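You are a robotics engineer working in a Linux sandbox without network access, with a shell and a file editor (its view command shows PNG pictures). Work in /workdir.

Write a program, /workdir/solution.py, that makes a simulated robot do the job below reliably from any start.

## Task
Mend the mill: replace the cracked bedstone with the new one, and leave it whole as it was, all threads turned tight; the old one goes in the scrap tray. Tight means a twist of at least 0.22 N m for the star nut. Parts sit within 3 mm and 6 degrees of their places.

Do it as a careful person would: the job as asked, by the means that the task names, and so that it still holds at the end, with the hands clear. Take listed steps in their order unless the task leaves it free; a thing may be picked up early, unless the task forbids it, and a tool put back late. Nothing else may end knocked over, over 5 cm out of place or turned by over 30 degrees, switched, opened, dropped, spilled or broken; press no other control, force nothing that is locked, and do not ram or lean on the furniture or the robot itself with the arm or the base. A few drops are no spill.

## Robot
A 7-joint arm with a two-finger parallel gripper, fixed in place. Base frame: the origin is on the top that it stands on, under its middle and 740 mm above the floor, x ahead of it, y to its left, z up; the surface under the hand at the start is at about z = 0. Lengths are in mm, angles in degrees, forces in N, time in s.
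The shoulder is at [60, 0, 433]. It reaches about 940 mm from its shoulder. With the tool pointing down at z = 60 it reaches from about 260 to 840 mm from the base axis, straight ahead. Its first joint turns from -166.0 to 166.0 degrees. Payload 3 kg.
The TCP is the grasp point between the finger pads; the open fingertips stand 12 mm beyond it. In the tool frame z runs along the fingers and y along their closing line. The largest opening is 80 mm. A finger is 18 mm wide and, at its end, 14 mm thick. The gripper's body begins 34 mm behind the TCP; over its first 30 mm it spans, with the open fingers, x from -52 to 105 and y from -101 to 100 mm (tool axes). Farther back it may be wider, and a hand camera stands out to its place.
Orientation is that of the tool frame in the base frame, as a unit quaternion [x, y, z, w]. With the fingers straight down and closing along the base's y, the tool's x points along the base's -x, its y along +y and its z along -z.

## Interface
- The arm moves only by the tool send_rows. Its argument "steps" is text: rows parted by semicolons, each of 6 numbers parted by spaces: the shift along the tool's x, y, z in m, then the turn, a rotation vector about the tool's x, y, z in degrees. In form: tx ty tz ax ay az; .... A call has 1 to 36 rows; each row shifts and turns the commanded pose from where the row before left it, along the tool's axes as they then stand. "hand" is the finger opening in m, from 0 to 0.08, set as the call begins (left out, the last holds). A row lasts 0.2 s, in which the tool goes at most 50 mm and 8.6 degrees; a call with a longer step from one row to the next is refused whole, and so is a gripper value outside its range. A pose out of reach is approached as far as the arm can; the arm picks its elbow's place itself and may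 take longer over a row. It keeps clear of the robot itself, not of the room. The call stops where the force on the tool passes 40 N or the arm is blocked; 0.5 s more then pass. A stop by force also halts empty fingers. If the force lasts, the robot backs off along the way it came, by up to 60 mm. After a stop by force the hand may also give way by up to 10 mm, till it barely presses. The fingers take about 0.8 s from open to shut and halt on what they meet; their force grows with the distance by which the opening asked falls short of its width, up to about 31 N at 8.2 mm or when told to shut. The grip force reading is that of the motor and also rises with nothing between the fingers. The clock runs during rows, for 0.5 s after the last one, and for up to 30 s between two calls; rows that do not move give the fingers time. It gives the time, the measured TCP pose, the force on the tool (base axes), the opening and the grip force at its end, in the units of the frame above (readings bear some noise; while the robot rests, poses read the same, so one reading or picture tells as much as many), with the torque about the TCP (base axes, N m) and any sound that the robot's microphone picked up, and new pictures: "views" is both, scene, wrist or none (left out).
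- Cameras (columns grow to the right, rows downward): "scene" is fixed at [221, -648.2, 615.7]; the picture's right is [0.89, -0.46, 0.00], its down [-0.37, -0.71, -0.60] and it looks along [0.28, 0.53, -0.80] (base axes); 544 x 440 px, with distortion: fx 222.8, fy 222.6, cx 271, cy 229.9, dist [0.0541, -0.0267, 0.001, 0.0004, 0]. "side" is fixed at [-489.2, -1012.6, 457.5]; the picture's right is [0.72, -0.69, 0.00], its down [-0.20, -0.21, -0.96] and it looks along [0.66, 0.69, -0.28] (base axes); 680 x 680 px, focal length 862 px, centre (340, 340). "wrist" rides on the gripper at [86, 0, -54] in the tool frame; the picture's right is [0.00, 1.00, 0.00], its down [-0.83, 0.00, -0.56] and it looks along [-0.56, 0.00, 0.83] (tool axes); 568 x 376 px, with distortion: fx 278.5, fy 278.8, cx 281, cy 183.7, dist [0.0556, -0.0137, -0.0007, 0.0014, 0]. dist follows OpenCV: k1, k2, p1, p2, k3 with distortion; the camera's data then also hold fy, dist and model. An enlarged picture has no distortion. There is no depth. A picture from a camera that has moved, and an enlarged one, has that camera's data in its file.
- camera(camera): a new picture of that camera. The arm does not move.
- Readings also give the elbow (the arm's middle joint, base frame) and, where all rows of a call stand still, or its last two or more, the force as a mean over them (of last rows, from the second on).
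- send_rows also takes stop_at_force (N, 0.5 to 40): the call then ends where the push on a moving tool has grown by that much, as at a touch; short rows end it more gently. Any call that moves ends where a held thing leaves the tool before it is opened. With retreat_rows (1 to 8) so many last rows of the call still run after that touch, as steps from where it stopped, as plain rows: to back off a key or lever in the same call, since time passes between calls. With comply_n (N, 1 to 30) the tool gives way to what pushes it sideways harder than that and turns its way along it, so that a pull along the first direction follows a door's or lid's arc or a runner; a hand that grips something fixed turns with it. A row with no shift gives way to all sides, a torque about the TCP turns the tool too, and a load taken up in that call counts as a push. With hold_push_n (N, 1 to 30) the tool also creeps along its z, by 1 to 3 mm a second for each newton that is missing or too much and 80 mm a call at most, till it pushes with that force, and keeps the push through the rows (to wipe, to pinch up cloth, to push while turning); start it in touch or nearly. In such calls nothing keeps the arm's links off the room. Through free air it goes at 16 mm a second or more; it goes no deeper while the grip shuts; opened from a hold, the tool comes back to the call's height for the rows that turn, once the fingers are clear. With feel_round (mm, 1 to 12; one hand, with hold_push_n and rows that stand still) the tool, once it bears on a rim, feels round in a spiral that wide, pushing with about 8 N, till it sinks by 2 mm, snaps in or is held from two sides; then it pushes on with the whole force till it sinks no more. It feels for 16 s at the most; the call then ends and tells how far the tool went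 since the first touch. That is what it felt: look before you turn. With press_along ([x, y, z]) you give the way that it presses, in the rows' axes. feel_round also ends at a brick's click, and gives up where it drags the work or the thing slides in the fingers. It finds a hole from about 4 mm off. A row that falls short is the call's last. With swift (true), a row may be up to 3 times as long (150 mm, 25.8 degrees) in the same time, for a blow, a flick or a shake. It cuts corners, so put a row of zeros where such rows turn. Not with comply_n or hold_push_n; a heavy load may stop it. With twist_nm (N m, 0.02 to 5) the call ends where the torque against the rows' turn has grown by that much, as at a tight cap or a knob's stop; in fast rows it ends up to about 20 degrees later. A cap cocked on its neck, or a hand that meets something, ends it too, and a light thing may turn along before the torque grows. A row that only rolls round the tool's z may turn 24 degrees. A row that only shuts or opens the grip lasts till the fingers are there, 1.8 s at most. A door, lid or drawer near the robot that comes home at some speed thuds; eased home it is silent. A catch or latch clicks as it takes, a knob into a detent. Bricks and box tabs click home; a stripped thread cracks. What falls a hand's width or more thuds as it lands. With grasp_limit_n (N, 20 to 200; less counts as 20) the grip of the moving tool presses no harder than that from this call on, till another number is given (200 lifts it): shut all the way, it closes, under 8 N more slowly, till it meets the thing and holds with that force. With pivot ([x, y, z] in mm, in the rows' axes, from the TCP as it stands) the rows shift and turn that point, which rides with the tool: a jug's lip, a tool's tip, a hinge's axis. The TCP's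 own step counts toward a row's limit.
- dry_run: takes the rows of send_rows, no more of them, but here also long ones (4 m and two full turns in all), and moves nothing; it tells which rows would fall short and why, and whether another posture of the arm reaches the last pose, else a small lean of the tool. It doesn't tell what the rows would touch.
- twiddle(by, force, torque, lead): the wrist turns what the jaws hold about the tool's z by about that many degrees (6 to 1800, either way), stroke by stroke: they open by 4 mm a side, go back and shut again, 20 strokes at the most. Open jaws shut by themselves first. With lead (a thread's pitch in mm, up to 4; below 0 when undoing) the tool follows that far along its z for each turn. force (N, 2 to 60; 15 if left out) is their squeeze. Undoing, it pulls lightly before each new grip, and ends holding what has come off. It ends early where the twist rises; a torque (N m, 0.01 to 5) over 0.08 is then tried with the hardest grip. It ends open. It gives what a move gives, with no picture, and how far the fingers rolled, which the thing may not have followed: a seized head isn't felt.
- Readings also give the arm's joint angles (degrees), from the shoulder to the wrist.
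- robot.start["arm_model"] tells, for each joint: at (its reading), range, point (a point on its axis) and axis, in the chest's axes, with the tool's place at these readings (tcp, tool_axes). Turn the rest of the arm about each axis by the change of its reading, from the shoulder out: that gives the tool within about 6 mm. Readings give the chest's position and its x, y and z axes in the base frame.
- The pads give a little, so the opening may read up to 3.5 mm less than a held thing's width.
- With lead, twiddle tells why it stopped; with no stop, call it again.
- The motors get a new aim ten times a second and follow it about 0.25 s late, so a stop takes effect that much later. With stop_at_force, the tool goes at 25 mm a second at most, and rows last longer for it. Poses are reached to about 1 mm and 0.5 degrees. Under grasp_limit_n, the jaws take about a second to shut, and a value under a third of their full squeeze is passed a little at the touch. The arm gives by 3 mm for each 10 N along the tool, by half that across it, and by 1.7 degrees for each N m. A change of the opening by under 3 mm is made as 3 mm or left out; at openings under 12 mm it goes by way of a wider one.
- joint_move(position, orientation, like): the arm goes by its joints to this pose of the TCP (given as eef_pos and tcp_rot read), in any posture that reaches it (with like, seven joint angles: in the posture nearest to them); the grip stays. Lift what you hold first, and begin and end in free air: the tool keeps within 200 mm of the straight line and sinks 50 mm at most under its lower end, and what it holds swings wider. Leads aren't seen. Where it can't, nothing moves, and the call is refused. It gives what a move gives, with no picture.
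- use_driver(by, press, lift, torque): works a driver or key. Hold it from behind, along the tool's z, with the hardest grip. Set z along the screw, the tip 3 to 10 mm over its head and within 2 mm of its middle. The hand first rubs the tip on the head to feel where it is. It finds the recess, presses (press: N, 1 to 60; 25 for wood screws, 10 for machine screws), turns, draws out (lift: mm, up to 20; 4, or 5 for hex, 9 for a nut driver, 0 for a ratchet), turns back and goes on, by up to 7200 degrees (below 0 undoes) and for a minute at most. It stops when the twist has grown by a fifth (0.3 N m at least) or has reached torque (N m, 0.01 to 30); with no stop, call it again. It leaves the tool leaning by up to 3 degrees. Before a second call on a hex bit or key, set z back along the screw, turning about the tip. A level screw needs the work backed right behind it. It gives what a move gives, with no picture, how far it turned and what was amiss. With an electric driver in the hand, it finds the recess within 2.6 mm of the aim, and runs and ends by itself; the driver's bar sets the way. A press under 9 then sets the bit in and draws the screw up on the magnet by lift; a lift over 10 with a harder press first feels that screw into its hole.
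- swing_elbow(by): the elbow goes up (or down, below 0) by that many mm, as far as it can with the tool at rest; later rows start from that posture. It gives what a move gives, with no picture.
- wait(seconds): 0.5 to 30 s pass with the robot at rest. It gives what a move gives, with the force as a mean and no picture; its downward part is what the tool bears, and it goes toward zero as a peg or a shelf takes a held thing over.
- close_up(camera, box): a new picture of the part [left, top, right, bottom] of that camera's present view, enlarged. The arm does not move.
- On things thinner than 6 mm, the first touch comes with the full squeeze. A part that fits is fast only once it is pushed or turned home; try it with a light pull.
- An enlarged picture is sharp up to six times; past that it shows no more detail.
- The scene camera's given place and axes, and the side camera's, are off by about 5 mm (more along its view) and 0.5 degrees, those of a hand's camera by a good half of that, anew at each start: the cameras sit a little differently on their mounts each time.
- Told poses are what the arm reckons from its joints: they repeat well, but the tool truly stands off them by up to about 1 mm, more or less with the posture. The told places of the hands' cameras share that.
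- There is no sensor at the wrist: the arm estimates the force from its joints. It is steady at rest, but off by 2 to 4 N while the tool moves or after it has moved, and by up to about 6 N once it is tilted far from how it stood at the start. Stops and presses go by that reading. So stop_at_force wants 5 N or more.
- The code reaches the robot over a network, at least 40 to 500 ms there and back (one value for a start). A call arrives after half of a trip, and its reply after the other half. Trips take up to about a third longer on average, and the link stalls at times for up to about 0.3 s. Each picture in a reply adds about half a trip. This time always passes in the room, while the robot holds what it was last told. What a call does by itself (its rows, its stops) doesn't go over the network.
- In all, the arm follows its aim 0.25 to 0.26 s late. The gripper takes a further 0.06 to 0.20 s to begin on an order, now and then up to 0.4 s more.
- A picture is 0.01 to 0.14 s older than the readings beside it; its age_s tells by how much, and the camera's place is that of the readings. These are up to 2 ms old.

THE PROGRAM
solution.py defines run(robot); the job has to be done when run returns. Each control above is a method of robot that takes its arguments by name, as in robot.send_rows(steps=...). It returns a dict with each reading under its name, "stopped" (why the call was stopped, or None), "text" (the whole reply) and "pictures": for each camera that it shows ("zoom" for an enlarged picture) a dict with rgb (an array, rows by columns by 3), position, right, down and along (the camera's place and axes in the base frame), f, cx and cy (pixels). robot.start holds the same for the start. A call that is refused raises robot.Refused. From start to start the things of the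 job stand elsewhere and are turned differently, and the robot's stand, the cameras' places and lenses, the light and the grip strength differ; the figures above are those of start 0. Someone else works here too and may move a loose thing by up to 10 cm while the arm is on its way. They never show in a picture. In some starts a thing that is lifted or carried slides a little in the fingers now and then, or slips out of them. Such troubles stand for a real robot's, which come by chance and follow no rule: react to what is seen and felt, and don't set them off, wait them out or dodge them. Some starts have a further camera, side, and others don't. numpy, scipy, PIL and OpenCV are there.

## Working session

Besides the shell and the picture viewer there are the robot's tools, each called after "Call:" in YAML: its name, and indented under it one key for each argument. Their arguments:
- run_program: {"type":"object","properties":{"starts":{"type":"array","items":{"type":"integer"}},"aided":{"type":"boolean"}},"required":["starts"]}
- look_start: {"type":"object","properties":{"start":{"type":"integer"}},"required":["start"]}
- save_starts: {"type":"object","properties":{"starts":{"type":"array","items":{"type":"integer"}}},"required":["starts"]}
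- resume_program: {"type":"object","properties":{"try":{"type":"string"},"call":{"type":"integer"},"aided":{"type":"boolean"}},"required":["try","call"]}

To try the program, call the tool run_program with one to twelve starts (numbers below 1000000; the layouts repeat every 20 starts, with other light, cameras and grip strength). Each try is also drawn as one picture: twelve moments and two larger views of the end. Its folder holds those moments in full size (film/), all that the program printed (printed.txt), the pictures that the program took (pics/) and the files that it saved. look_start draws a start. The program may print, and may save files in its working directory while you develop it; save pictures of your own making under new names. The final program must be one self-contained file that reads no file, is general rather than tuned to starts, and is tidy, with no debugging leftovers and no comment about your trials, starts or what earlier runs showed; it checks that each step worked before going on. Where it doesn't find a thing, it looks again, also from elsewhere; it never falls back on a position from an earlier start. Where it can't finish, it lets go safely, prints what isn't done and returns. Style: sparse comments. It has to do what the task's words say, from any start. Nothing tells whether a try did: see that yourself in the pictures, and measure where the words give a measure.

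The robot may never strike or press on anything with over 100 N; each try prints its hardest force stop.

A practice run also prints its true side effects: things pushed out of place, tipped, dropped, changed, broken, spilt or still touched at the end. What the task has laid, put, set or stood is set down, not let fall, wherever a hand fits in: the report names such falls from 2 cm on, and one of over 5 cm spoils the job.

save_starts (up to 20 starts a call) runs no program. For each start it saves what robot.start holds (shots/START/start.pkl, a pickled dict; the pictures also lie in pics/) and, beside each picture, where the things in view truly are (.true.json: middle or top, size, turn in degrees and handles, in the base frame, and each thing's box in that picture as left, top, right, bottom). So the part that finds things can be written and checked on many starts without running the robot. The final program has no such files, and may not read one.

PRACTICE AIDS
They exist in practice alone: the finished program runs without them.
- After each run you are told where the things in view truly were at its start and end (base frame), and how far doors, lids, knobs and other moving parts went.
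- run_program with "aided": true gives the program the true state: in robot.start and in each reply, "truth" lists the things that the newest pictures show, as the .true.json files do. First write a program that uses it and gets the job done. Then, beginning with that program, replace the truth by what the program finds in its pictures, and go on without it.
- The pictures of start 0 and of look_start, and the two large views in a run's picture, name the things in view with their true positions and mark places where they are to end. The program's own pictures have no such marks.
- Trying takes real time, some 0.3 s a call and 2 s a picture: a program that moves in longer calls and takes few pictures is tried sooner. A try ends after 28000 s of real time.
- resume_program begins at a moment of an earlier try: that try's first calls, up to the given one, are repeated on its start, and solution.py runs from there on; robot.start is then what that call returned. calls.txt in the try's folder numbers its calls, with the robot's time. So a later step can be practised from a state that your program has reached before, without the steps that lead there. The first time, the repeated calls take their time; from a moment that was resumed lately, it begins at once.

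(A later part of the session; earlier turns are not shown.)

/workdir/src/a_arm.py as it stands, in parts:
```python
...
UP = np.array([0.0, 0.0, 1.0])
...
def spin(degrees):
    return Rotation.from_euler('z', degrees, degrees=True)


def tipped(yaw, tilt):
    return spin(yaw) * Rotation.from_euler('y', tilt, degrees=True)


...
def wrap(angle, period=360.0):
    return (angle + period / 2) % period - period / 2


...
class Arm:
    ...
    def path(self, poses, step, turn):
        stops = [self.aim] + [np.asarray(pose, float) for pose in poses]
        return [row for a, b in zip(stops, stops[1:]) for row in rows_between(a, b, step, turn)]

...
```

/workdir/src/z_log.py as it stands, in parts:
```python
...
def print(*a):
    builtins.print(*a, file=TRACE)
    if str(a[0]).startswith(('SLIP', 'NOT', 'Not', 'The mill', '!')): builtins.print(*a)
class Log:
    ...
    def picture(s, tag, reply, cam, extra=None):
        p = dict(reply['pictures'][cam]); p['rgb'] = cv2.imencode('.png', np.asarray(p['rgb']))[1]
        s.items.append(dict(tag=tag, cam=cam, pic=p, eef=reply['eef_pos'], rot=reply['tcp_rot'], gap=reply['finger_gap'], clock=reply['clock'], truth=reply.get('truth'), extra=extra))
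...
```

```bash
cd /workdir; d=$(ls -d runs/*_start14 | tail -1); grep -v "^  [0-9]" $d/trace.txt | cut -c1-1300
```

```text
a 1.2 [-0.3  0.2  0.1] [24.6, -43.1, -4.0, 161.9, -3.3, 61.1, 23.3] [-79.0, -70.0, 720.0] None |  | 
b 2.5 [-0.6 -0.1 -0.4] [24.0, -26.5, -4.6, 171.4, -3.5, 35.2, 22.8] [0.9, -33.1, 753.0] None |  | 
down 4.6 [-0.2  0.5  0.2] [74.4, -49.4, -65.6, 166.8, -56.7, 55.8, 59.9] [74.1, -230.0, 664.0] None |  | 
short 6.1 [61.3 11.8 -0.2] [66.3, -59.3, -62.6, 173.7, -59.6, 62.2, 60.1] [26.0, -261.1, 627.0] None | 1.0]] | 
back 7.9 [61.1 12.1 -0.2] [96.9, -43.2, -83.7, 147.7, -56.3, 54.8, 56.4] [167.2, -197.9, 670.0] None |  | 
far 11.8 [-72.9  57.1  -0.2] [149.8, -76.3, -128.4, 27.2, -49.8, 86.2, 50.9] [368.2, -105.0, 457.9] None | 1.0]] | 
back 14.9 [-73.1  56.6  -0.8] [79.6, -34.3, -97.0, 136.0, -47.0, 50.0, 75.9] [106.9, -198.1, 688.0] None |  | 
joint 18.3 [-0.1  0.4 -0.1] [-13.0, 14.2, -7.5, 120.7, 2.2, 45.1, 38.5] [211.0, -46.1, 718.8] None |  | 
  then 19.4 [ 0.2 -0.5 -0.7] [-13.6, 20.7, -6.8, 121.7, 4.2, 37.8, 36.9] [240.9, -53.9, 700.2] None |  | 
joint 22.5 [-0.8  0.  -0.6] [18.7, -30.8, 2.2, 170.7, 1.5, 39.8, 19.5] [-26.8, -26.0, 746.8] None |  | 
  then 23.6 [-0.1  0.3 -0.1] [18.5, -17.6, 2.5, 172.4, 1.7, 25.2, 19.4] [43.0, -1.9, 759.0] None |  | 
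joint 26.7 [-0.3  0.2 -0.2] [42.0, -36.6, -45.9, 173.6, 33.7, 36.9, 64.4] [-5.9, -138.8, 721.0] None |  | 
  then 27.8 [ 0.3 -0.1  0.1] [63.3, -27.1, -65.3, 171.6, 47.4, 28.4, 46.8] [76.0, -134.8, 729.8] None |  | 
joint 33.5 [0.2 0.1 0. ] [22.2, -30.4, -2.1, 170.2, -2.0, 40.3, -107.9] [-21.0, -37.0, 747.0] None |  | 
  then 34.7 [ 0.2  0.3 -0.4] [22.8, -17.5, -3.0, 172.4, -2.0, 25.0, -108.5] [46.0, -10.0, 759.1] None |  | 
would fall short: row 2, 3 (row 2: the arm would meet the robot's body; short by 21.0 mm and 27.0 degrees; no clear posture reaches the last pose from here; it does with the tool turned by [-11.0, 11.0, 0.0] degrees about the base axes)
{'at': [21.1, -36.71, -11.12, 148.83, -7.16, 67.5, 14.95], 'range': [[-164.0, 164.0], [-99.0, 99.0], [-164.0, 164.0], [6.0, 174.0], [-164.0, 164.0], [-33.0, 179.0], [-209.0, 119.0]], 'point': [[60.0, 0.0, 0.0], [60.0, 0.0, 0.0], [-116.3, -68.0, 253.3], [-50.0, -59.5, 301.7], [325.8, 29.8, 230.6], [325.8, 29.8, 230.6], [410.9, 52.5, 123.6]], 'axis': [[0.0, 0.0, 1.0], [-0.36, 0.933, 0.0], [-0.5578, -0.2152, 0.8016], [-0.209, 0.9711, 0.1153], [0.893, 0.2376, -0.3823], [-0.2571, 0.9664, 0.0001], [0.0003, 0.0002, -1.0]], 'slides': [False, False, False, False, False, False, False], 'tcp': [410.9, 52.5, 23.6], 'tool_axes': [[-1.0, 0.0009, -0.0003], [0.0009, 1.0, 0.0002], [0.0003, 0.0002, -1.0]]}
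```

```bash
cd /workdir; f(){ sed 's/stopped in row/S/; s/the force on the tool changed.*/touch/; s/Tz [-0-9.]* //' | cut -c1-130; }; echo ==8; grep -B7 -A3 "^SLIP" runs/015_start8/trace.txt | f; echo ==17; grep -B7 -A3 "^SLIP" runs/015_start17/trace.txt | f; echo ==11; grep -B8 "lifted star nut.*12.5" runs/015_start11/trace.txt | f;  grep -B2 -A3 "^SLIP" runs/015_start11/trace.txt | f; echo == 13; grep -B3 -A3 "LOCATE mill hopper .80" runs/015_start13/trace.txt | f; grep -h -A4 "^NUT" runs/015_start1[137]/trace.txt | grep -v "^  " | tr '\n' ' '
```

```text
==8
LOCATE new bedstone [0. 0. 0.] 0.0 0
  278 go [736.0, 41.0, 130.0, -90.0, 45.0] e [-0.2, 1.0, 0.7] F [1.0, 0.8, 0.9] gap 80.0 
  279 go [736.0, 41.0, 45.0, -90.0, 45.0] e [1.1, 1.0, 1.0] F [1.2, -0.4, -0.6] gap 80.0 
  281 go [736.0, 41.0, 28.7, -90.0, 45.0] e [1.4, 2.3, 0.0] F [1.5, 0.4, -0.7] gap 80.0 S 1: touch
  283 jaws [736.0, 41.0, 28.7, -90.0, 45.0] e [0.7, 1.3, 0.2] F [1.4, -0.1, 0.5] gap 0.0 
  284 go [736.0, 41.0, 28.7, -90.0, 45.0] e [0.7, 1.3, 0.2] F [1.3, -0.1, 0.6] gap 0.0 
  285 go [736.0, 41.0, 32.0, -90.0, 45.0] e [0.7, 1.2, -0.3] F [0.9, 1.0, 0.3] gap 0.0 
SLIP new bedstone
  287 jaws [736.0, 41.0, 32.0, -90.0, 45.0] e [0.7, 1.2, -0.4] F [1.0, 0.9, 0.4] gap 80.0 
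  288 go [736.0, 41.0, 130.0, -90.0, 45.0] e [0.2, 1.2, 0.2] F [2.8, 0.1, -0.7] gap 80.0 
{'new bedstone': ([667.0, 18.0, 9.0], 4.0, 0)}
==17
LOCATE brass collar [-0.6 -0.1  0. ] -45.0 0
  485 go [394.0, -256.0, 123.0, -45.0, 0.0] e [0.8, 0.7, -0.4] F [-1.9, 1.9, 1.5] gap 46.6 
  486 go [394.0, -256.0, 38.0, -45.0, 0.0] e [0.1, 1.0, 0.0] F [-1.4, 1.3, 2.4] gap 53.6 
  488 go [394.0, -256.0, 13.0, -45.0, 0.0] e [0.1, 0.9, -0.1] F [-1.3, 2.5, 1.5] gap 53.6 
  490 jaws [394.0, -256.0, 13.0, -45.0, 0.0] e [0.1, 0.8, -0.2] F [-1.1, 2.4, 1.6] gap 0.0 
  491 go [394.0, -256.0, 13.0, -45.0, 0.0] e [0.1, 0.8, -0.2] F [-1.1, 2.5, 1.5] gap 0.0 
  493 go [394.0, -256.0, 25.0, -45.0, 0.0] e [0.0, 0.9, -0.2] F [-0.7, 1.2, 0.3] gap 0.0 
SLIP brass collar
  495 jaws [394.0, -256.0, 25.0, -45.0, 0.0] e [0.0, 0.9, -0.4] F [-0.6, 1.2, 0.2] gap 53.5 
  497 go [394.0, -256.0, 123.0, -45.0, 0.0] e [-0.1, 0.8, -0.1] F [-3.2, 2.1, 1.6] gap 53.5 
{'brass collar': ([459.0, -199.0, 4.0], -44.0, 0)}
==11
  460 go [401.0, 18.0, 123.0, -45.0, 0.0] e [-1.1, 0.2, 0.6] F [0.7, 0.6, 1.0] gap 53.0 
  461 go [401.0, 18.0, 38.0, -45.0, 0.0] e [-0.8, 0.3, 0.7] F [0.5, 0.9, -0.5] gap 60.0 
  463 go [401.0, 18.0, 13.0, -45.0, 0.0] e [-0.6, 0.3, 1.2] F [0.6, 0.6, 0.4] gap 60.0 
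  465 jaws [401.0, 18.0, 13.0, -45.0, 0.0] e [-0.7, 0.3, 1.1] F [0.7, 0.6, 0.4] gap 35.5 
  466 go [401.0, 18.0, 13.0, -45.0, 0.0] e [-0.7, 0.3, 1.1] F [0.6, 0.7, 0.5] gap 35.5 
  467 go [401.0, 18.0, 25.0, -45.0, 0.0] e [-1.0, 0.6, 0.7] F [-0.2, 0.3, 0.4] gap 36.3 
  468 go [401.0, 18.0, 73.0, -45.0, 0.0] e [-0.9, 0.2, 0.7] F [1.1, 1.0, 0.2] gap 35.1 
  470 go [401.0, 18.0, 73.0, -45.0, 0.0] e [-0.7, 0.2, 0.5] F [1.2, 1.0, 0.3] gap 35.1 
HOLD lifted star nut [-0.6  0.3 12.5] twist -1.0 tilt 1 True
  334 go [400.0, -102.0, 32.0, -90.0, 45.0] e [-0.2, 0.8, 0.7] F [1.4, 2.1, -0.9] gap 55.5 
  335 go [399.6, -101.7, 73.2, -90.3, 44.9] e [0.0, 0.0, 0.0] F [1.0, 0.5, -1.4] gap 12.9 S 4: the held thing left the tool; the c
SLIP runner stone
  337 jaws [399.6, -101.7, 73.2, -90.3, 44.9] e [0.2, -0.2, -0.1] F [0.8, 0.6, -1.4] gap 79.2 
  338 go [399.6, -101.7, 130.0, -90.3, 44.9] e [-0.6, 0.7, -0.3] F [1.6, 1.0, -1.5] gap 79.2 
{'runner stone': ([397.0, -102.0, 9.0], 0.0, 0)}
== 13
ELBOW [-52.2, 16.5, 114.5, 164.5, 151.3, 18.5, -3.9] [154.1, 0.8, 746.0] [-59.6, 13.3, 123.9, 165.2, 148.2, 20.4, 2.8] [132.9, 10.
  336 go [531.6, 415.9, 196.0, 45.0, 0.0] e [0.6, 0.1, -0.3] F [1.5, 0.7, 0.7] gap 79.4 
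  337 go [531.6, 415.9, 196.0, 45.0, 0.0] e [0.3, 0.3, 0.1] F [1.4, 0.5, 0.5] gap 79.4 
LOCATE mill hopper [80.4 11.1  0. ] 0.0 0
  338 go [612.0, 427.0, 196.0, 45.0, 0.0] e [0.8, -0.2, 0.4] F [1.8, 0.2, 0.6] gap 79.4 
  339 go [612.0, 427.0, 196.0, 45.0, 0.0] e [0.4, 0.4, 0.2] F [1.6, 0.1, 0.7] gap 79.4 
LOCATE mill hopper [0. 0. 0.] 0.0 0
NUT [350.0, 208.0, 172.0] -- NUT [350.0, 208.0, 166.0] the twist at the wrist rose to the torque asked for 491.0 -- NUT [171.0, 324.0, 172.0] -- NUT [171.0, 324.0, 166.0] the twist at the wrist rose to the torque asked for 466.0 -- NUT [430.0, -65.0, 172.0] -- NUT [430.0, -65.0, 166.0] the twist at the wrist rose to the torque asked for 466.0 
```

```bash
cd /workdir
cat > my/ds.py <<'E'
import pickle,glob,cv2,numpy as np
def load(run):
    L=pickle.load(open(f'/workdir/runs/{run}/log.pkl','rb'))
    for e in L:
        e['run']=run
        if e['pic']['rgb'].ndim<3: e['pic']['rgb']=cv2.imdecode(e['pic']['rgb'],1)
        e['T']={t['name']:t for t in (e.get('truth') or [])}
    return L
RUNS=['013_start12']+[f'015_start{s}' for s in (0,3,5,8,11,13,14,17)]
def sheet(ims,n,out='/workdir/my/t.png',scale=1,labels=None):
    P=[]
    for k,i in enumerate(ims):
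        i=cv2.resize(np.ascontiguousarray(i[...,::-1]),None,fx=scale,fy=scale,interpolation=cv2.INTER_AREA if scale<1 else cv2.INTER_CUBIC)
        if labels: cv2.putText(i,str(labels[k]),(3,12),0,.42,(0,255,255),1)
        P.append(i)
    h=max(p.shape[0] for p in P); w=max(p.shape[1] for p in P)
    P=[cv2.copyMakeBorder(p,0,h-p.shape[0],0,w-p.shape[1],0) for p in P]
    while len(P)%n: P.append(P[0]*0)
    cv2.imwrite(out,np.vstack([np.hstack(P[k:k+n]) for k in range(0,len(P),n)]))
E
python3 - <<'E'
import sys; sys.path.insert(0,'/workdir/my'); import ds
ims=[];lab=[]
for r in ('015_start8','015_start11','015_start13','015_start17'):
    L=ds.load(r)
    for n in ('new bedstone','runner stone','mill hopper','mill crank','brass collar','star nut'):
        e=[e for e in L if e['tag']=='locate '+n][-1]; ims.append(e['pic']['rgb'][60:330,130:440]); lab.append(r[4:])
    for n in ('new bedstone','runner stone','mill hopper','mill crank','brass collar','star nut'):
        e=[e for e in L if e['tag']=='over mill '+n][-1]; ims.append(e['pic']['rgb'][106:376,130:440]); lab.append(r[4:])
ds.sheet(ims[:36],6,labels=lab)
E
```

```text
(no output)
```

View /workdir/my/t.png

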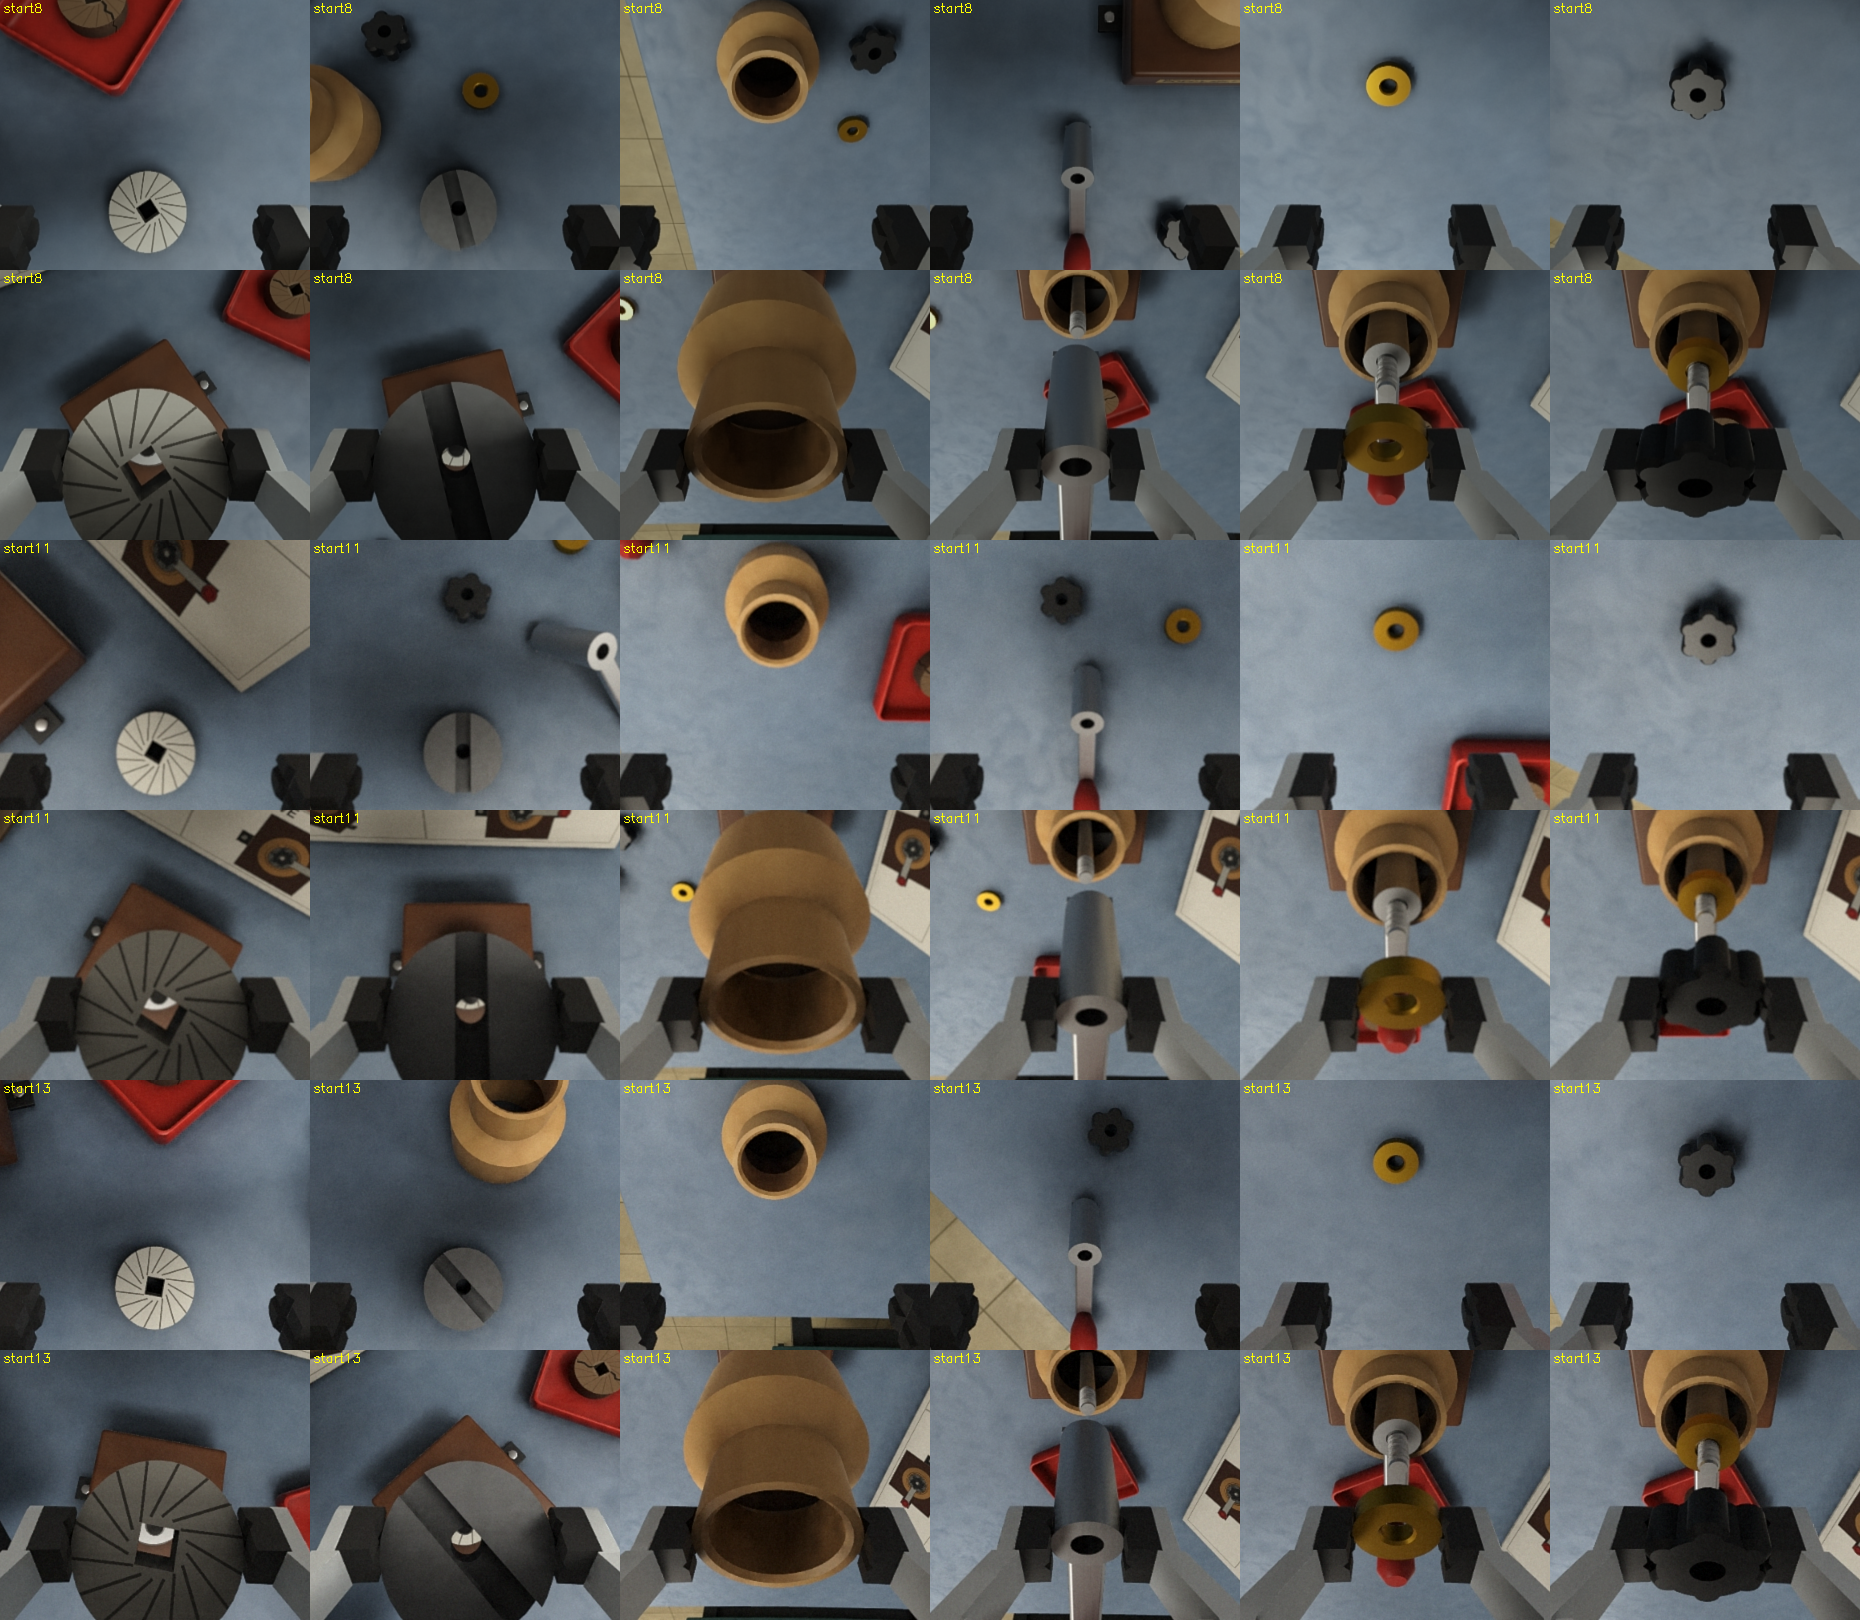

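```bash
cd /workdir; python3 - <<'E'
import sys; sys.path.insert(0,'/workdir/my'); import ds,cv2,numpy as np
fs=['runs/009_start12/pics/104_zoom.png','runs/008_start12/pics/082_zoom.png','runs/008_start12/pics/047_zoom.png']
ims=[cv2.imread(f)[...,::-1] for f in fs]
ds.sheet(ims,3,scale=.8)
E
```

```text
(no output)
```

View /workdir/my/t.png

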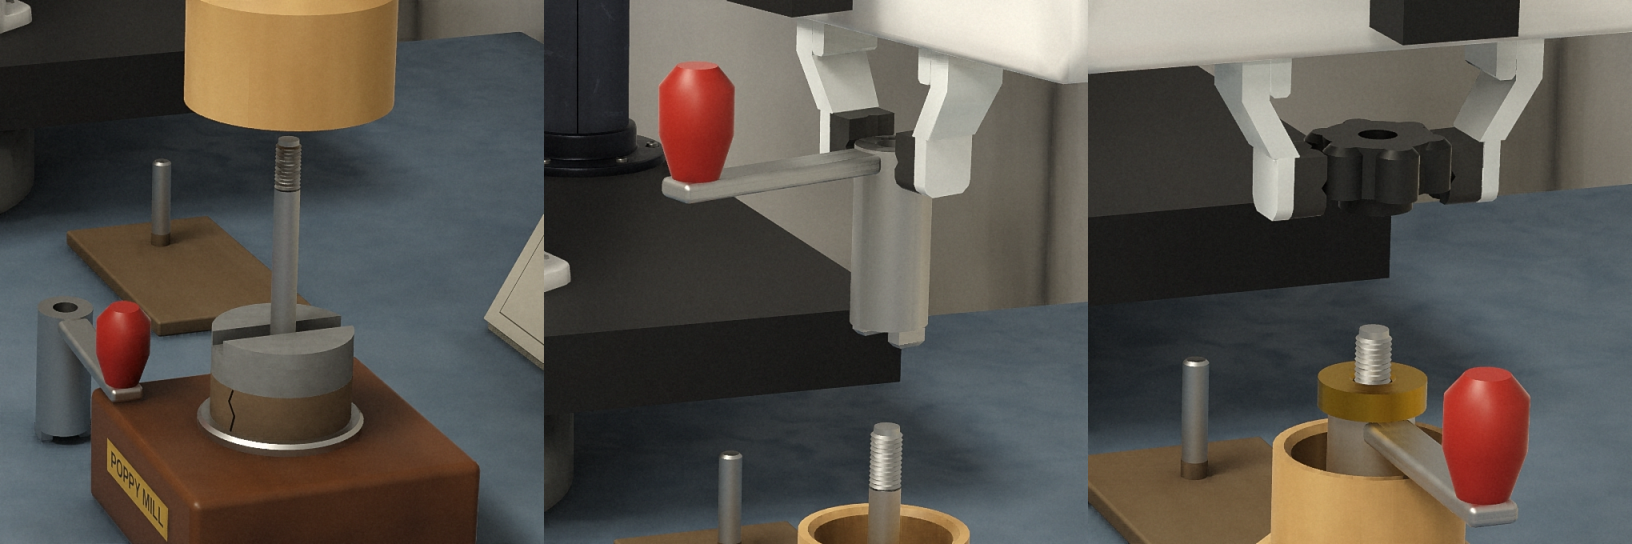

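```bash
cd /workdir; cat > src/b_shapes.py <<'E'


ANGLES = np.linspace(-np.pi, np.pi, 361)


def boxy(half_x, half_y):
    return ((np.cos(ANGLES) / half_x) ** 40 + (np.sin(ANGLES) / half_y) ** 40) ** (-1 / 40)


def lobed(core, reach, lobe):
    off = np.radians(wrap(np.degrees(ANGLES), 60))
    across = lobe ** 2 - (reach * np.sin(off)) ** 2
    return np.maximum(core, np.where(across > 0, reach * np.cos(off) + np.sqrt(np.abs(across)), 0))


def resample(line, spacing):
    """Evenly spaced points on a polyline, and the direction at each."""
    line = np.asarray(line, float)
    run = np.r_[0, np.cumsum(np.linalg.norm(np.diff(line, axis=0), axis=1))]
    count = max(int(run[-1] / spacing), 1)
    at = (np.arange(count) + 0.5) * run[-1] / count
    a, b = (np.stack([np.interp(at + s, run, c) for c in line.T], 1) for s in (-0.1, 0.1))
    return (a + b) / 2, (b - a) / np.linalg.norm(b - a, axis=1, keepdims=True)


def loop(radius, z, x=0.0):
    return np.stack([x + radius * np.cos(ANGLES), radius * np.sin(ANGLES), np.full_like(ANGLES, z)], 1)


class Solid:
    """An outline (radius by angle) swept along z and scaled by a profile of (scale, z)."""

    def __init__(self, profile, outline=1.0, x=0.0, rims=None):
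        self.scales, self.heights = np.array(profile, float).T
        self.outline = outline * np.ones_like(ANGLES)
        self.x = x
        self.loops = [loop(s * self.outline, z, x) for s, z in profile]
        self.rims = self.loops if rims is None else [self.loops[k] for k in rims]

    def flanks(self, eye):
        lines = []
        for low, high in zip(self.loops, self.loops[1:]):
            facing = (np.cross(np.diff(low, axis=0), (high - low)[1:]) * (eye - low[1:])).sum(1) > 0
            if high[0, 2] - low[0, 2] > 3:
                lines += [(low[k], high[k]) for k in np.flatnonzero(facing != np.roll(facing, 1))]
        return lines

    def contains(self, points):
        x, y, z = points[..., 0] - self.x, points[..., 1], points[..., 2]
        limit = np.interp(z, self.heights, self.scales) * np.interp(np.arctan2(y, x), ANGLES, self.outline)
        return (np.hypot(x, y) < limit - 0.4) & (z > self.heights[0] + 0.3) & (z < self.heights[-1] - 0.3)


class Shape:
    """Solids and lines marked on them; the origin lies `origin` above their z = 0."""

    def __init__(self, solids, marks=(), origin=0.0, spacing=1.5, blockers=()):
        self.solids, self.blockers = solids, [*solids, *blockers]
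        self.origin, self.spacing = origin * UP, spacing
        self.fixed = [resample(line, spacing) for line in [rim for s in solids for rim in s.rims] + list(marks)]

    def edges(self, eye):
        eye = eye + self.origin
        lines = self.fixed + [resample(line, self.spacing) for s in self.solids for line in s.flanks(eye)]
        points, tangents = (np.concatenate(column) for column in zip(*lines))
        rays = (eye - points) / np.linalg.norm(eye - points, axis=1, keepdims=True)
        probes = points[:, None] + rays[:, None] * np.geomspace(1.5, 150, 30)[:, None]
        seen = ~np.any([s.contains(probes).any(1) for s in self.blockers], 0)
        return points[seen] - self.origin, tangents[seen]


def shapes(d):
    hopper = [(40, 0), (40, d['h_sh']), (d['h_r'], d['h_nk']), (d['h_r'], 84)]
    knob = [(6, 58.5), (11, 74), (11, 86), (7, 93.5)]
    star = lobed(d['n_core'], 20 - d['n_lobe'], d['n_lobe'])
    w, s = d['slot'], d['sq']
    chord = np.sqrt(28 ** 2 - w ** 2)
    square = [[(s, s, 18), (-s, s, 18), (-s, -s, 18), (s, -s, 18), (s, s, 18)]]
    base = Solid([(1, d['b_lo']), (1, d['b_z'])], boxy(d['b_r'], d['b_r']))
    return dict(
        nut=Shape([Solid([(1, d['n_lo']), (1, d['n_hi'])], star)], [loop(d['n_hole'], 20)], 13, 1.0),
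        collar=Shape([Solid([(15, 0), (15, 8)])], [loop(d['c_hole'], 8)], 13, 1.0),
        crank=Shape([Solid([(d['k_r'], d['k_lo']), (d['k_r'], d['k_hi'])]), Solid([(1, 53.5), (1, d['k_bz'])], boxy(38, d['k_bar']), 47, rims=[1]),
                     Solid(knob, x=74, rims=[])], [loop(d['k_hole'], d['k_hi'])], 63, 1.5),
        hopper=Shape([Solid(hopper)], [loop(d['h_in'], 84)], 86, 2.5),
        runner=Shape([Solid([(28, 0), (28, 18)])], [[(x, -chord, 18), (x, chord, 18)] for x in (-w, w)], 20),
        stone=Shape([Solid([(27.5, 0), (27.5, 18)])], [resample(square[0], 0.1)[0]], 20),
        tray=Shape([Solid([(d['t_lo'], 1), (1, d['t_z'])], boxy(d['t_r'], d['t_r']))], [], 0, 4),
        mill=Shape([base, Solid([(r, z + 50) for r, z in hopper])], [loop(d['h_in'], 134)], 0, 3,
                   [Solid([(11.5, 90), (11.5, 146), (19, 147), (19, 174)]), Solid([(1, 138), (1, 144)], boxy(38, 7), 47), Solid([(12, 143), (12, 179)], x=74)]))


DIMS = dict(h_sh=42, h_r=27, h_nk=58, h_in=22, n_core=16.5, n_lobe=5.1, n_lo=7, n_hi=19.3, n_hole=4.5, c_hole=5.5, k_r=11.5, k_lo=5, k_hi=61.5,
            k_bz=58, k_bar=5.5, k_hole=5.5, slot=5.2, sq=6.5, b_lo=1, b_z=49, b_r=59.3, t_lo=0.98, t_z=25.5, t_r=60)
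E
cat > src/c_view.py <<'E'


# A part's pose is [x, y, z, yaw, tilt, twist]: turns about z, the new y and its own axis.
def turned(pose):
    return tipped(pose[3], pose[4]) * spin(pose[5])


def placed(pose, points):
    return turned(pose).apply(points) + pose[:3]


class View:
    """A picture of the wrist camera. `mount` holds the camera's shift and turn from its told place."""

    def __init__(self, picture, arm_position, arm_rotation, gap, mount):
        self.told = np.array(picture['position'], float)
        self.told_axes = np.array([picture[k] for k in ('right', 'down', 'along')], float)
        self.focal = np.array([picture['f'], picture.get('fy', picture['f'])])
        self.middle = np.array([picture['cx'], picture['cy']])
        self.distortion = picture.get('dist', [0.0] * 5)
        self.mount = mount
        rgb = np.asarray(picture['rgb'], np.float32)
        self.clear = np.zeros(rgb.shape[:2], np.float32)
        self.clear[3:-3, 3:-3] = 1
        for side in (-1, 1):
            for block in (((0, 13), (15, 13), (0, -9), (15, -9)), ((7, -9), (16, -9), (19, -25), (32, -25))):
                corners = [(x, side * (gap / 2 + out), z) for x in (-10, 10) for out, z in block]
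                pixels = self.project(arm_rotation.apply(corners) + arm_position)
                cv2.fillConvexPoly(self.clear, cv2.convexHull(pixels.astype(np.int32)), 0)
        self.smooth = cv2.GaussianBlur(rgb, (0, 0), 0.7)
        self.log = np.log(cv2.GaussianBlur(rgb, (0, 0), 1.2) + 8)
        dx, dy = (cv2.Sobel(self.log, -1, *order, scale=1 / 8) for order in ((1, 0), (0, 1)))
        tensor = np.stack([dx * dx - dy * dy, 2 * dx * dy, dx * dx + dy * dy], -1).sum(2)
        self.floor = max(6 * float(np.median(tensor[..., 2])), 4e-4)
        tensor = cv2.GaussianBlur(tensor, (0, 0), 0.8)
        self.grain = tensor[..., :2] / (tensor[..., 2:] + self.floor) * self.clear[..., None]

    def camera(self, mount=None):
        mount = self.mount if mount is None else mount
        return self.told + mount[:3] @ self.told_axes, Rotation.from_rotvec(mount[3:], degrees=True).as_matrix() @ self.told_axes

    def project(self, points, mount=None):
        eye, axes = self.camera(mount)
        local = (points - eye) @ axes.T
        x, y = np.moveaxis(np.clip(local[..., :2] / np.maximum(local[..., 2:], 1), -1.4, 1.4), -1, 0)
        k1, k2, p1, p2, k3 = self.distortion
        r = x * x + y * y
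        radial = 1 + r * (k1 + r * (k2 + r * k3))
        bent = [x * radial + 2 * p1 * x * y + p2 * (r + 2 * x * x), y * radial + p1 * (r + 2 * y * y) + 2 * p2 * x * y]
        return np.stack(bent, -1) * self.focal + self.middle

    def sample(self, image, pixels):
        flat = pixels.reshape(-1, 2).astype(np.float32)
        padded = np.resize(flat, (len(flat) // 1024 + 1, 1024, 2))
        values = cv2.remap(image, padded, None, cv2.INTER_LINEAR)
        return values.reshape(-1, *image.shape[2:])[:len(flat)].reshape(*pixels.shape[:-1], *image.shape[2:])

    def outline(self, shape, pose, mount=None):
        """The shape's edges that face the camera: local points, their pixels and unit normals."""
        points, tangents = shape.edges(turned(pose).inv().apply(self.camera(mount)[0] - pose[:3]))
        pixels = self.project(placed(pose, points), mount)
        along = self.project(placed(pose, points + 0.2 * tangents), mount) - pixels
        along /= np.linalg.norm(along, axis=1, keepdims=True) + 1e-9
        return points, pixels, along[:, ::-1] * [1, -1]

    def support(self, shape, pose, shifts=np.zeros((1, 3))):
        """How well the picture's edges follow the shape's, for each shift of the pose (1 at best)."""
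        points, _, normals = self.outline(shape, pose)
        pixels = self.project(placed(pose, points) + shifts[:, None])
        double = np.stack([normals[:, 0] ** 2 - normals[:, 1] ** 2, 2 * normals[:, 0] * normals[:, 1]], 1)
        shown = np.maximum(self.sample(self.clear, pixels).sum(1), 0.55 * len(points))
        return (self.sample(self.grain, pixels) * double).sum((1, 2)) / shown

    def nearest_edges(self, pixels, normals, reach):
        steps = np.arange(-reach - 1, reach + 1.01, 0.5)
        line = pixels[:, None] + steps[:, None] * normals[:, None]
        colours = self.sample(self.smooth, line)
        change = np.linalg.norm(colours[:, 2:] - colours[:, :-2], axis=2)
        inner, offsets = change[:, 1:-1], steps[2:-2]
        peaks = (inner >= change[:, :-2]) & (inner > change[:, 2:])
        best = np.argmax(peaks * np.sqrt(inner) * np.exp(-(offsets / reach) ** 2), 1)
        rows = np.arange(len(pixels))
        before, peak, after = (change[rows, best + k] for k in range(3))
        offset = offsets[best] + np.clip(0.25 * (after - before) / (2 * peak - before - after + 1e-6), -0.25, 0.25)
        hits = pixels + offset[:, None] * normals
        double = np.stack([normals[:, 0] ** 2 - normals[:, 1] ** 2, 2 * normals[:, 0] * normals[:, 1]], 1)
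        return hits, peaks[rows, best] * np.clip((self.sample(self.grain, hits) * double).sum(1), 0, 1)


def refine(views, shape, pose, spread, mount_spread=np.zeros(6), reaches=(4, 3, 2)):
    """Least-squares fit of a pose, and of the camera's mount if it is given a spread."""
    first, spread = np.r_[pose, views[0].mount], np.r_[spread, mount_spread]
    free = np.flatnonzero(spread)

    def unpack(q):
        values = first.copy()
        values[free] += q * spread[free]
        return values[:6], values[6:]

    def misfit(q):
        pose, mount = unpack(q)
        gaps = np.concatenate([((view.project(placed(pose, points), mount) - hits) * normals).sum(1)
                               for view, points, normals, hits, _ in matches])
        weights = np.concatenate([match[4] for match in matches])
        return np.r_[weights * np.sign(gaps) * np.sqrt(np.log1p((gaps / 0.6) ** 2)), q]

    q = np.zeros(len(free))
    for reach in reaches:
        matches = []
        for view in views:
            points, pixels, normals = view.outline(shape, *unpack(q))
            matches.append((view, points, normals, *view.nearest_edges(pixels, normals, reach)))
        q = least_squares(misfit, q, max_nfev=15).x
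    return unpack(q)


def lattice(*axes):
    return np.stack(np.meshgrid(*axes, indexing='ij'), -1).reshape(-1, len(axes)).astype(float)


def span(half, step):
    return step * np.arange(-round(half / step), round(half / step) + 1)


def fit(view, shape, pose, shifts, turns, spread):
    """Try all shifts and turns of a pose, then refine the best. Gives the pose and its support."""
    trials = []
    for turn in turns:
        trial = pose + np.r_[0, 0, 0, turn]
        scores = view.support(shape, trial, shifts)
        trials.append((scores.max(), trial + np.r_[shifts[scores.argmax()], 0, 0, 0]))
    pose = refine([view], shape, max(trials, key=lambda t: t[0])[1], spread)[0]
    return pose, view.support(shape, pose)[0]
E
cat > my/vt.py <<'E'
import sys,os; sys.path.insert(0,'/workdir/my'); import ds,numpy as np,cv2,pickle
G={}
exec(compile(''.join(open(f'/workdir/src/{f}').read() for f in ('a_arm.py','b_shapes.py','c_view.py')),'v','exec'),G:=globals())
NAME=dict(nut='star nut',collar='brass collar',crank='mill crank',hopper='mill hopper',runner='runner stone',stone='new bedstone',old='cracked bedstone')
UPC=dict(nut=3,collar=9,hopper=44,runner=11,stone=11,old=11)
def view(e,mount=np.zeros(6)): return View(e['pic'],np.array(e['eef']),Rotation.from_quat(e['rot']),e['gap'],mount)
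def true_pose(e,k):
    t=e['T'].get(NAME[k])
    if t is None: return None
    if k=='crank':
        return np.r_[np.array(t['centre'])+tipped(t['yaw'],t['tilt']).apply([-37,0,16]),t['yaw'],t['tilt'],0]
    return np.r_[np.array(t['centre'])+UPC[k]*UP,t['yaw'],0,0]
def mill_pose(L):
    t=L[0]['T']['mill hopper']; return np.array([*t['centre'][:2],0,t['yaw'],0,0.])
def draw(v,shape,pose,k=3,half=None):
    _,pix,_=v.outline(shape,pose)
    im=np.clip(v.smooth*1.5,0,255).astype(np.uint8)
    c=(pix.min(0)+pix.max(0))/2; h=half or (pix.max(0)-pix.min(0)).max()/2+8; k=150/h
    A=np.array([[k,0,150-k*c[0]],[0,k,150-k*c[1]]]); im=cv2.warpAffine(im,A,(300,300),flags=cv2.INTER_CUBIC)
    for p,ok in zip(pix,v.sample(v.clear,pix)): cv2.circle(im,tuple(np.round((A@[*p,1])*8).astype(int)),6,(0,255,0) if ok>.5 else (255,0,255),-1,cv2.LINE_AA,3)
    return im
E
cat > my/t1.py <<'E'
from vt import *
import time
S=shapes(DIMS); ims=[]; M={}
for r in ds.RUNS:
    L=ds.load(r); P=mill_pose(L)
    vs=[view(e) for e in L if e['tag']=='mill']
    t=time.time()
    p,m=refine(vs,S['mill'],P,[4,4,0,2,0,0],[2,2,2,.25,.25,.25],(7,5,3,2,2))
    for v in vs: v.mount=m
    M[r]=(p,m)
    print(r,(p-P)[[0,1,3]].round(2),m.round(2),[round(v.support(S['mill'],p)[0],2) for v in vs],round(time.time()-t,1))
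    ims.append(draw(vs[len(ims)%3],S['mill'],p))
pickle.dump(M,open('/workdir/my/mounts.pkl','wb'))
ds.sheet(ims[:6],3,scale=1.6)
E
cd my; python3 t1.py
```

```text
013_start12 [-0.78 -0.24  0.14] [ 0.32 -2.65  2.73  0.44 -0.03 -0.06] [np.float64(0.78), np.float64(0.89), np.float64(0.78)] 0.7
015_start0 [-2.25  0.3   0.2 ] [-2.68 -2.3   1.15  0.27 -0.04 -0.11] [np.float64(0.8), np.float64(0.9), np.float64(0.76)] 0.5
015_start3 [0.75 0.9  0.15] [ 0.18 -1.34  4.73  0.16  0.06  0.04] [np.float64(0.79), np.float64(0.89), np.float64(0.76)] 0.6
015_start5 [-0.94 -0.23 -0.27] [ 1.13 -0.05 -1.8   0.23 -0.09 -0.02] [np.float64(0.81), np.float64(0.89), np.float64(0.8)] 0.5
015_start8 [-1.33  0.67 -0.08] [ 1.67 -1.11  1.74  0.37 -0.2  -0.13] [np.float64(0.8), np.float64(0.9), np.float64(0.78)] 0.5
015_start11 [-1.46 -1.01  0.3 ] [-3.17 -3.27  4.82  0.22  0.2   0.05] [np.float64(0.77), np.float64(0.89), np.float64(0.74)] 0.6
015_start13 [-1.05 -1.32  0.31] [-2.35  2.98  6.55 -0.3   0.04 -0.03] [np.float64(0.79), np.float64(0.88), np.float64(0.72)] 0.7
015_start14 [ 1.6  -0.24 -0.22] [-3.72 -2.64 -2.73  0.54  0.12 -0.01] [np.float64(0.74), np.float64(0.86), np.float64(0.73)] 0.6
015_start17 [0.2  0.92 0.07] [-1.28 -2.44  0.46  0.14 -0.07 -0.09] [np.float64(0.78), np.float64(0.88), np.float64(0.76)] 0.6
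```

View /workdir/my/t.png

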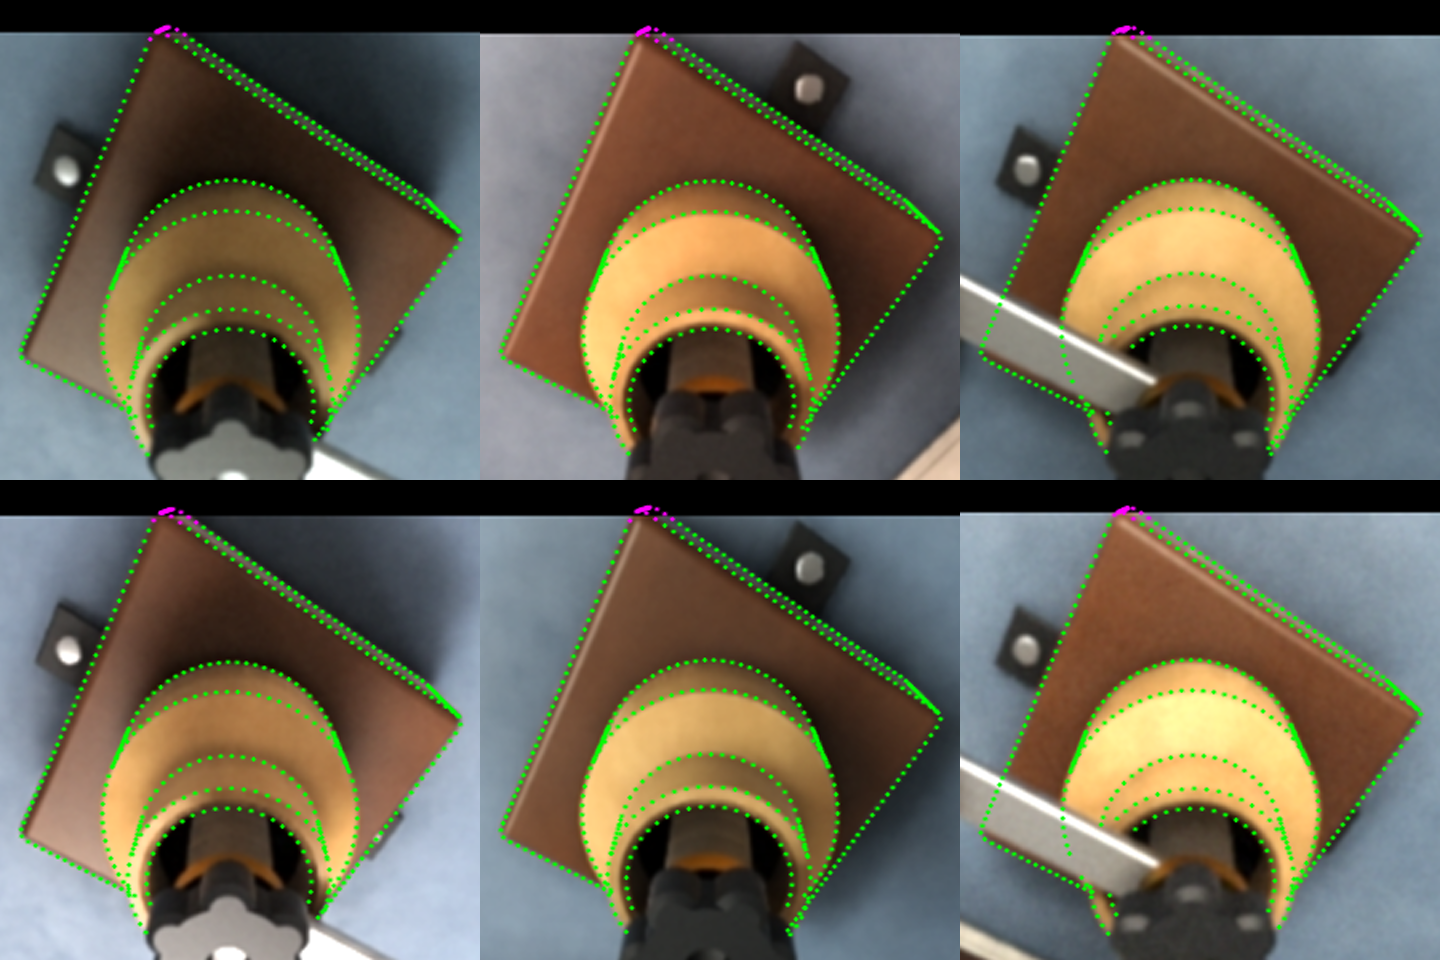

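```bash
cd /workdir/my; sed -i 's/Solid(\[(1, 138), (1, 144)\], boxy(38, 7), 47)/Solid([(1, 132), (1, 146)], boxy(38, 7), 47)/' ../src/b_shapes.py; cat > t2.py <<'E'
from vt import *
D=dict(DIMS); M=pickle.load(open('mounts.pkl','rb'))
REST=dict(nut=13,collar=13,hopper=86,runner=20,stone=20)
data={}
for r in ds.RUNS:
    L=ds.load(r)
    data.setdefault('mill',[]).append([[view(e,M[r][1]) for e in L if e['tag']=='mill'],M[r][0],r])
    for e in L:
        for k,n in NAME.items():
            if k=='old': continue
            if e['tag'] in('locate '+n,'gripped '+n) and (p:=true_pose(e,k)) is not None and p[2]<100 and (p[2]<30 or k in('hopper','crank')) and np.linalg.norm(p[:2]-e['eef'][:2])<15:
                if k in REST: p[2]=REST[k]
                data.setdefault(k,[]).append([[view(e,M[r][1])],p,r])
        t=e['T'].get('scrap tray')
        if t and e['tag'] in('survey','left cracked bedstone') and min(t['box'][:2])>5 and t['box'][2]<560 and t['box'][3]<370 if t and 'box' in t else False:
            data.setdefault('tray',[]).append([[view(e,M[r][1])],np.r_[(t.get('top') or t['centre'])[:2],0,t['yaw'],0,0],r])
    del L
print({k:len(v) for k,v in data.items()})
keys=dict(mill=['b_lo','b_z','b_r'],hopper=['h_sh','h_r','h_nk','h_in'],nut=['n_core','n_lobe','n_lo','n_hi','n_hole'],collar=['c_hole'],crank=['k_r','k_lo','k_hi','k_bz','k_bar','k_hole'],runner=['slot'],stone=['sq'],tray=['t_lo','t_z','t_r'])
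def cost(k,D):
    sh=shapes(D)[k]; s=[]
    for vs,p,r in data[k][:14]:
        for v in vs:
            _,pix,n=v.outline(sh,p); h,w=v.nearest_edges(pix,n,2); g=((pix-h)*n).sum(1)
            s.append((w*np.exp(-(g/.7)**2)).sum()/max(v.sample(v.clear,pix).sum(),1))
    return np.mean(s)
for it in range(3):
  for k in keys:
    if k not in data: continue
    sh=shapes(D)[k]
    for d in data[k]:
        if k=='mill':
            for v in d[0]: v.mount=np.zeros(6)
            d[1],m=refine(d[0],sh,d[1],[4,4,0,2,0,0],[2,2,2,.25,.25,.25],(7,5,3,2,2)); M[d[2]]=(d[1],m)
        for v in d[0]: v.mount=M[d[2]][1]
        if k!='mill': d[1]=refine(d[0],sh,d[1],[3,3,k=='crank',3,2*(k=='crank'),0],reaches=(6,4,3,2) if it==0 else (2,))[0]
    for n in keys[k]:
        st=.01 if n=='t_lo' else (.25 if n not in('h_sh','h_nk','n_lo','b_lo','k_lo') else .6)
        xs=D[n]+st*np.arange(-4,5); cs=[cost(k,{**D,n:x}) for x in xs]; D[n]=round(float(xs[np.argmax(cs)]),2)
    print(it,k,round(max(cs),3),{n:D[n] for n in keys[k]},flush=True)
print(D); pickle.dump(M,open('mounts.pkl','wb'))
ims=[draw(d[0][0],shapes(D)[k],d[1]) for k in keys if k in data and k!='mill' for d in data[k][2:4]]
ds.sheet(ims,5,scale=1.2)
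E
time python3 t2.py | tail -10
```

```text
1 runner 0.706 {'slot': 5.45}
1 stone 0.442 {'sq': 5.5}
2 mill 0.629 {'b_lo': 1.0, 'b_z': 47.75, 'b_r': 59.55}
2 hopper 0.518 {'h_sh': 43.8, 'h_r': 27.0, 'h_nk': 56.2, 'h_in': 20.75}
2 nut 0.309 {'n_core': 16.75, 'n_lobe': 5.85, 'n_lo': 2.8, 'n_hi': 19.3, 'n_hole': 4.5}
2 collar 0.743 {'c_hole': 6.25}
2 crank 0.525 {'k_r': 11.75, 'k_lo': 5.6, 'k_hi': 61.5, 'k_bz': 59.5, 'k_bar': 5.5, 'k_hole': 5.25}
2 runner 0.722 {'slot': 5.45}
2 stone 0.444 {'sq': 5.5}
{'h_sh': 43.8, 'h_r': 27.0, 'h_nk': 56.2, 'h_in': 20.75, 'n_core': 16.75, 'n_lobe': 5.85, 'n_lo': 2.8, 'n_hi': 19.3, 'n_hole': 4.5, 'c_hole': 6.25, 'k_r': 11.75, 'k_lo': 5.6, 'k_hi': 61.5, 'k_bz': 59.5, 'k_bar': 5.5, 'k_hole': 5.25, 'slot': 5.45, 'sq': 5.5, 'b_lo': 1.0, 'b_z': 47.75, 'b_r': 59.55, 't_lo': 0.98, 't_z': 25.5, 't_r': 60}
real	1m5.834s
user	1m16.260s
sys	0m1.250s
```

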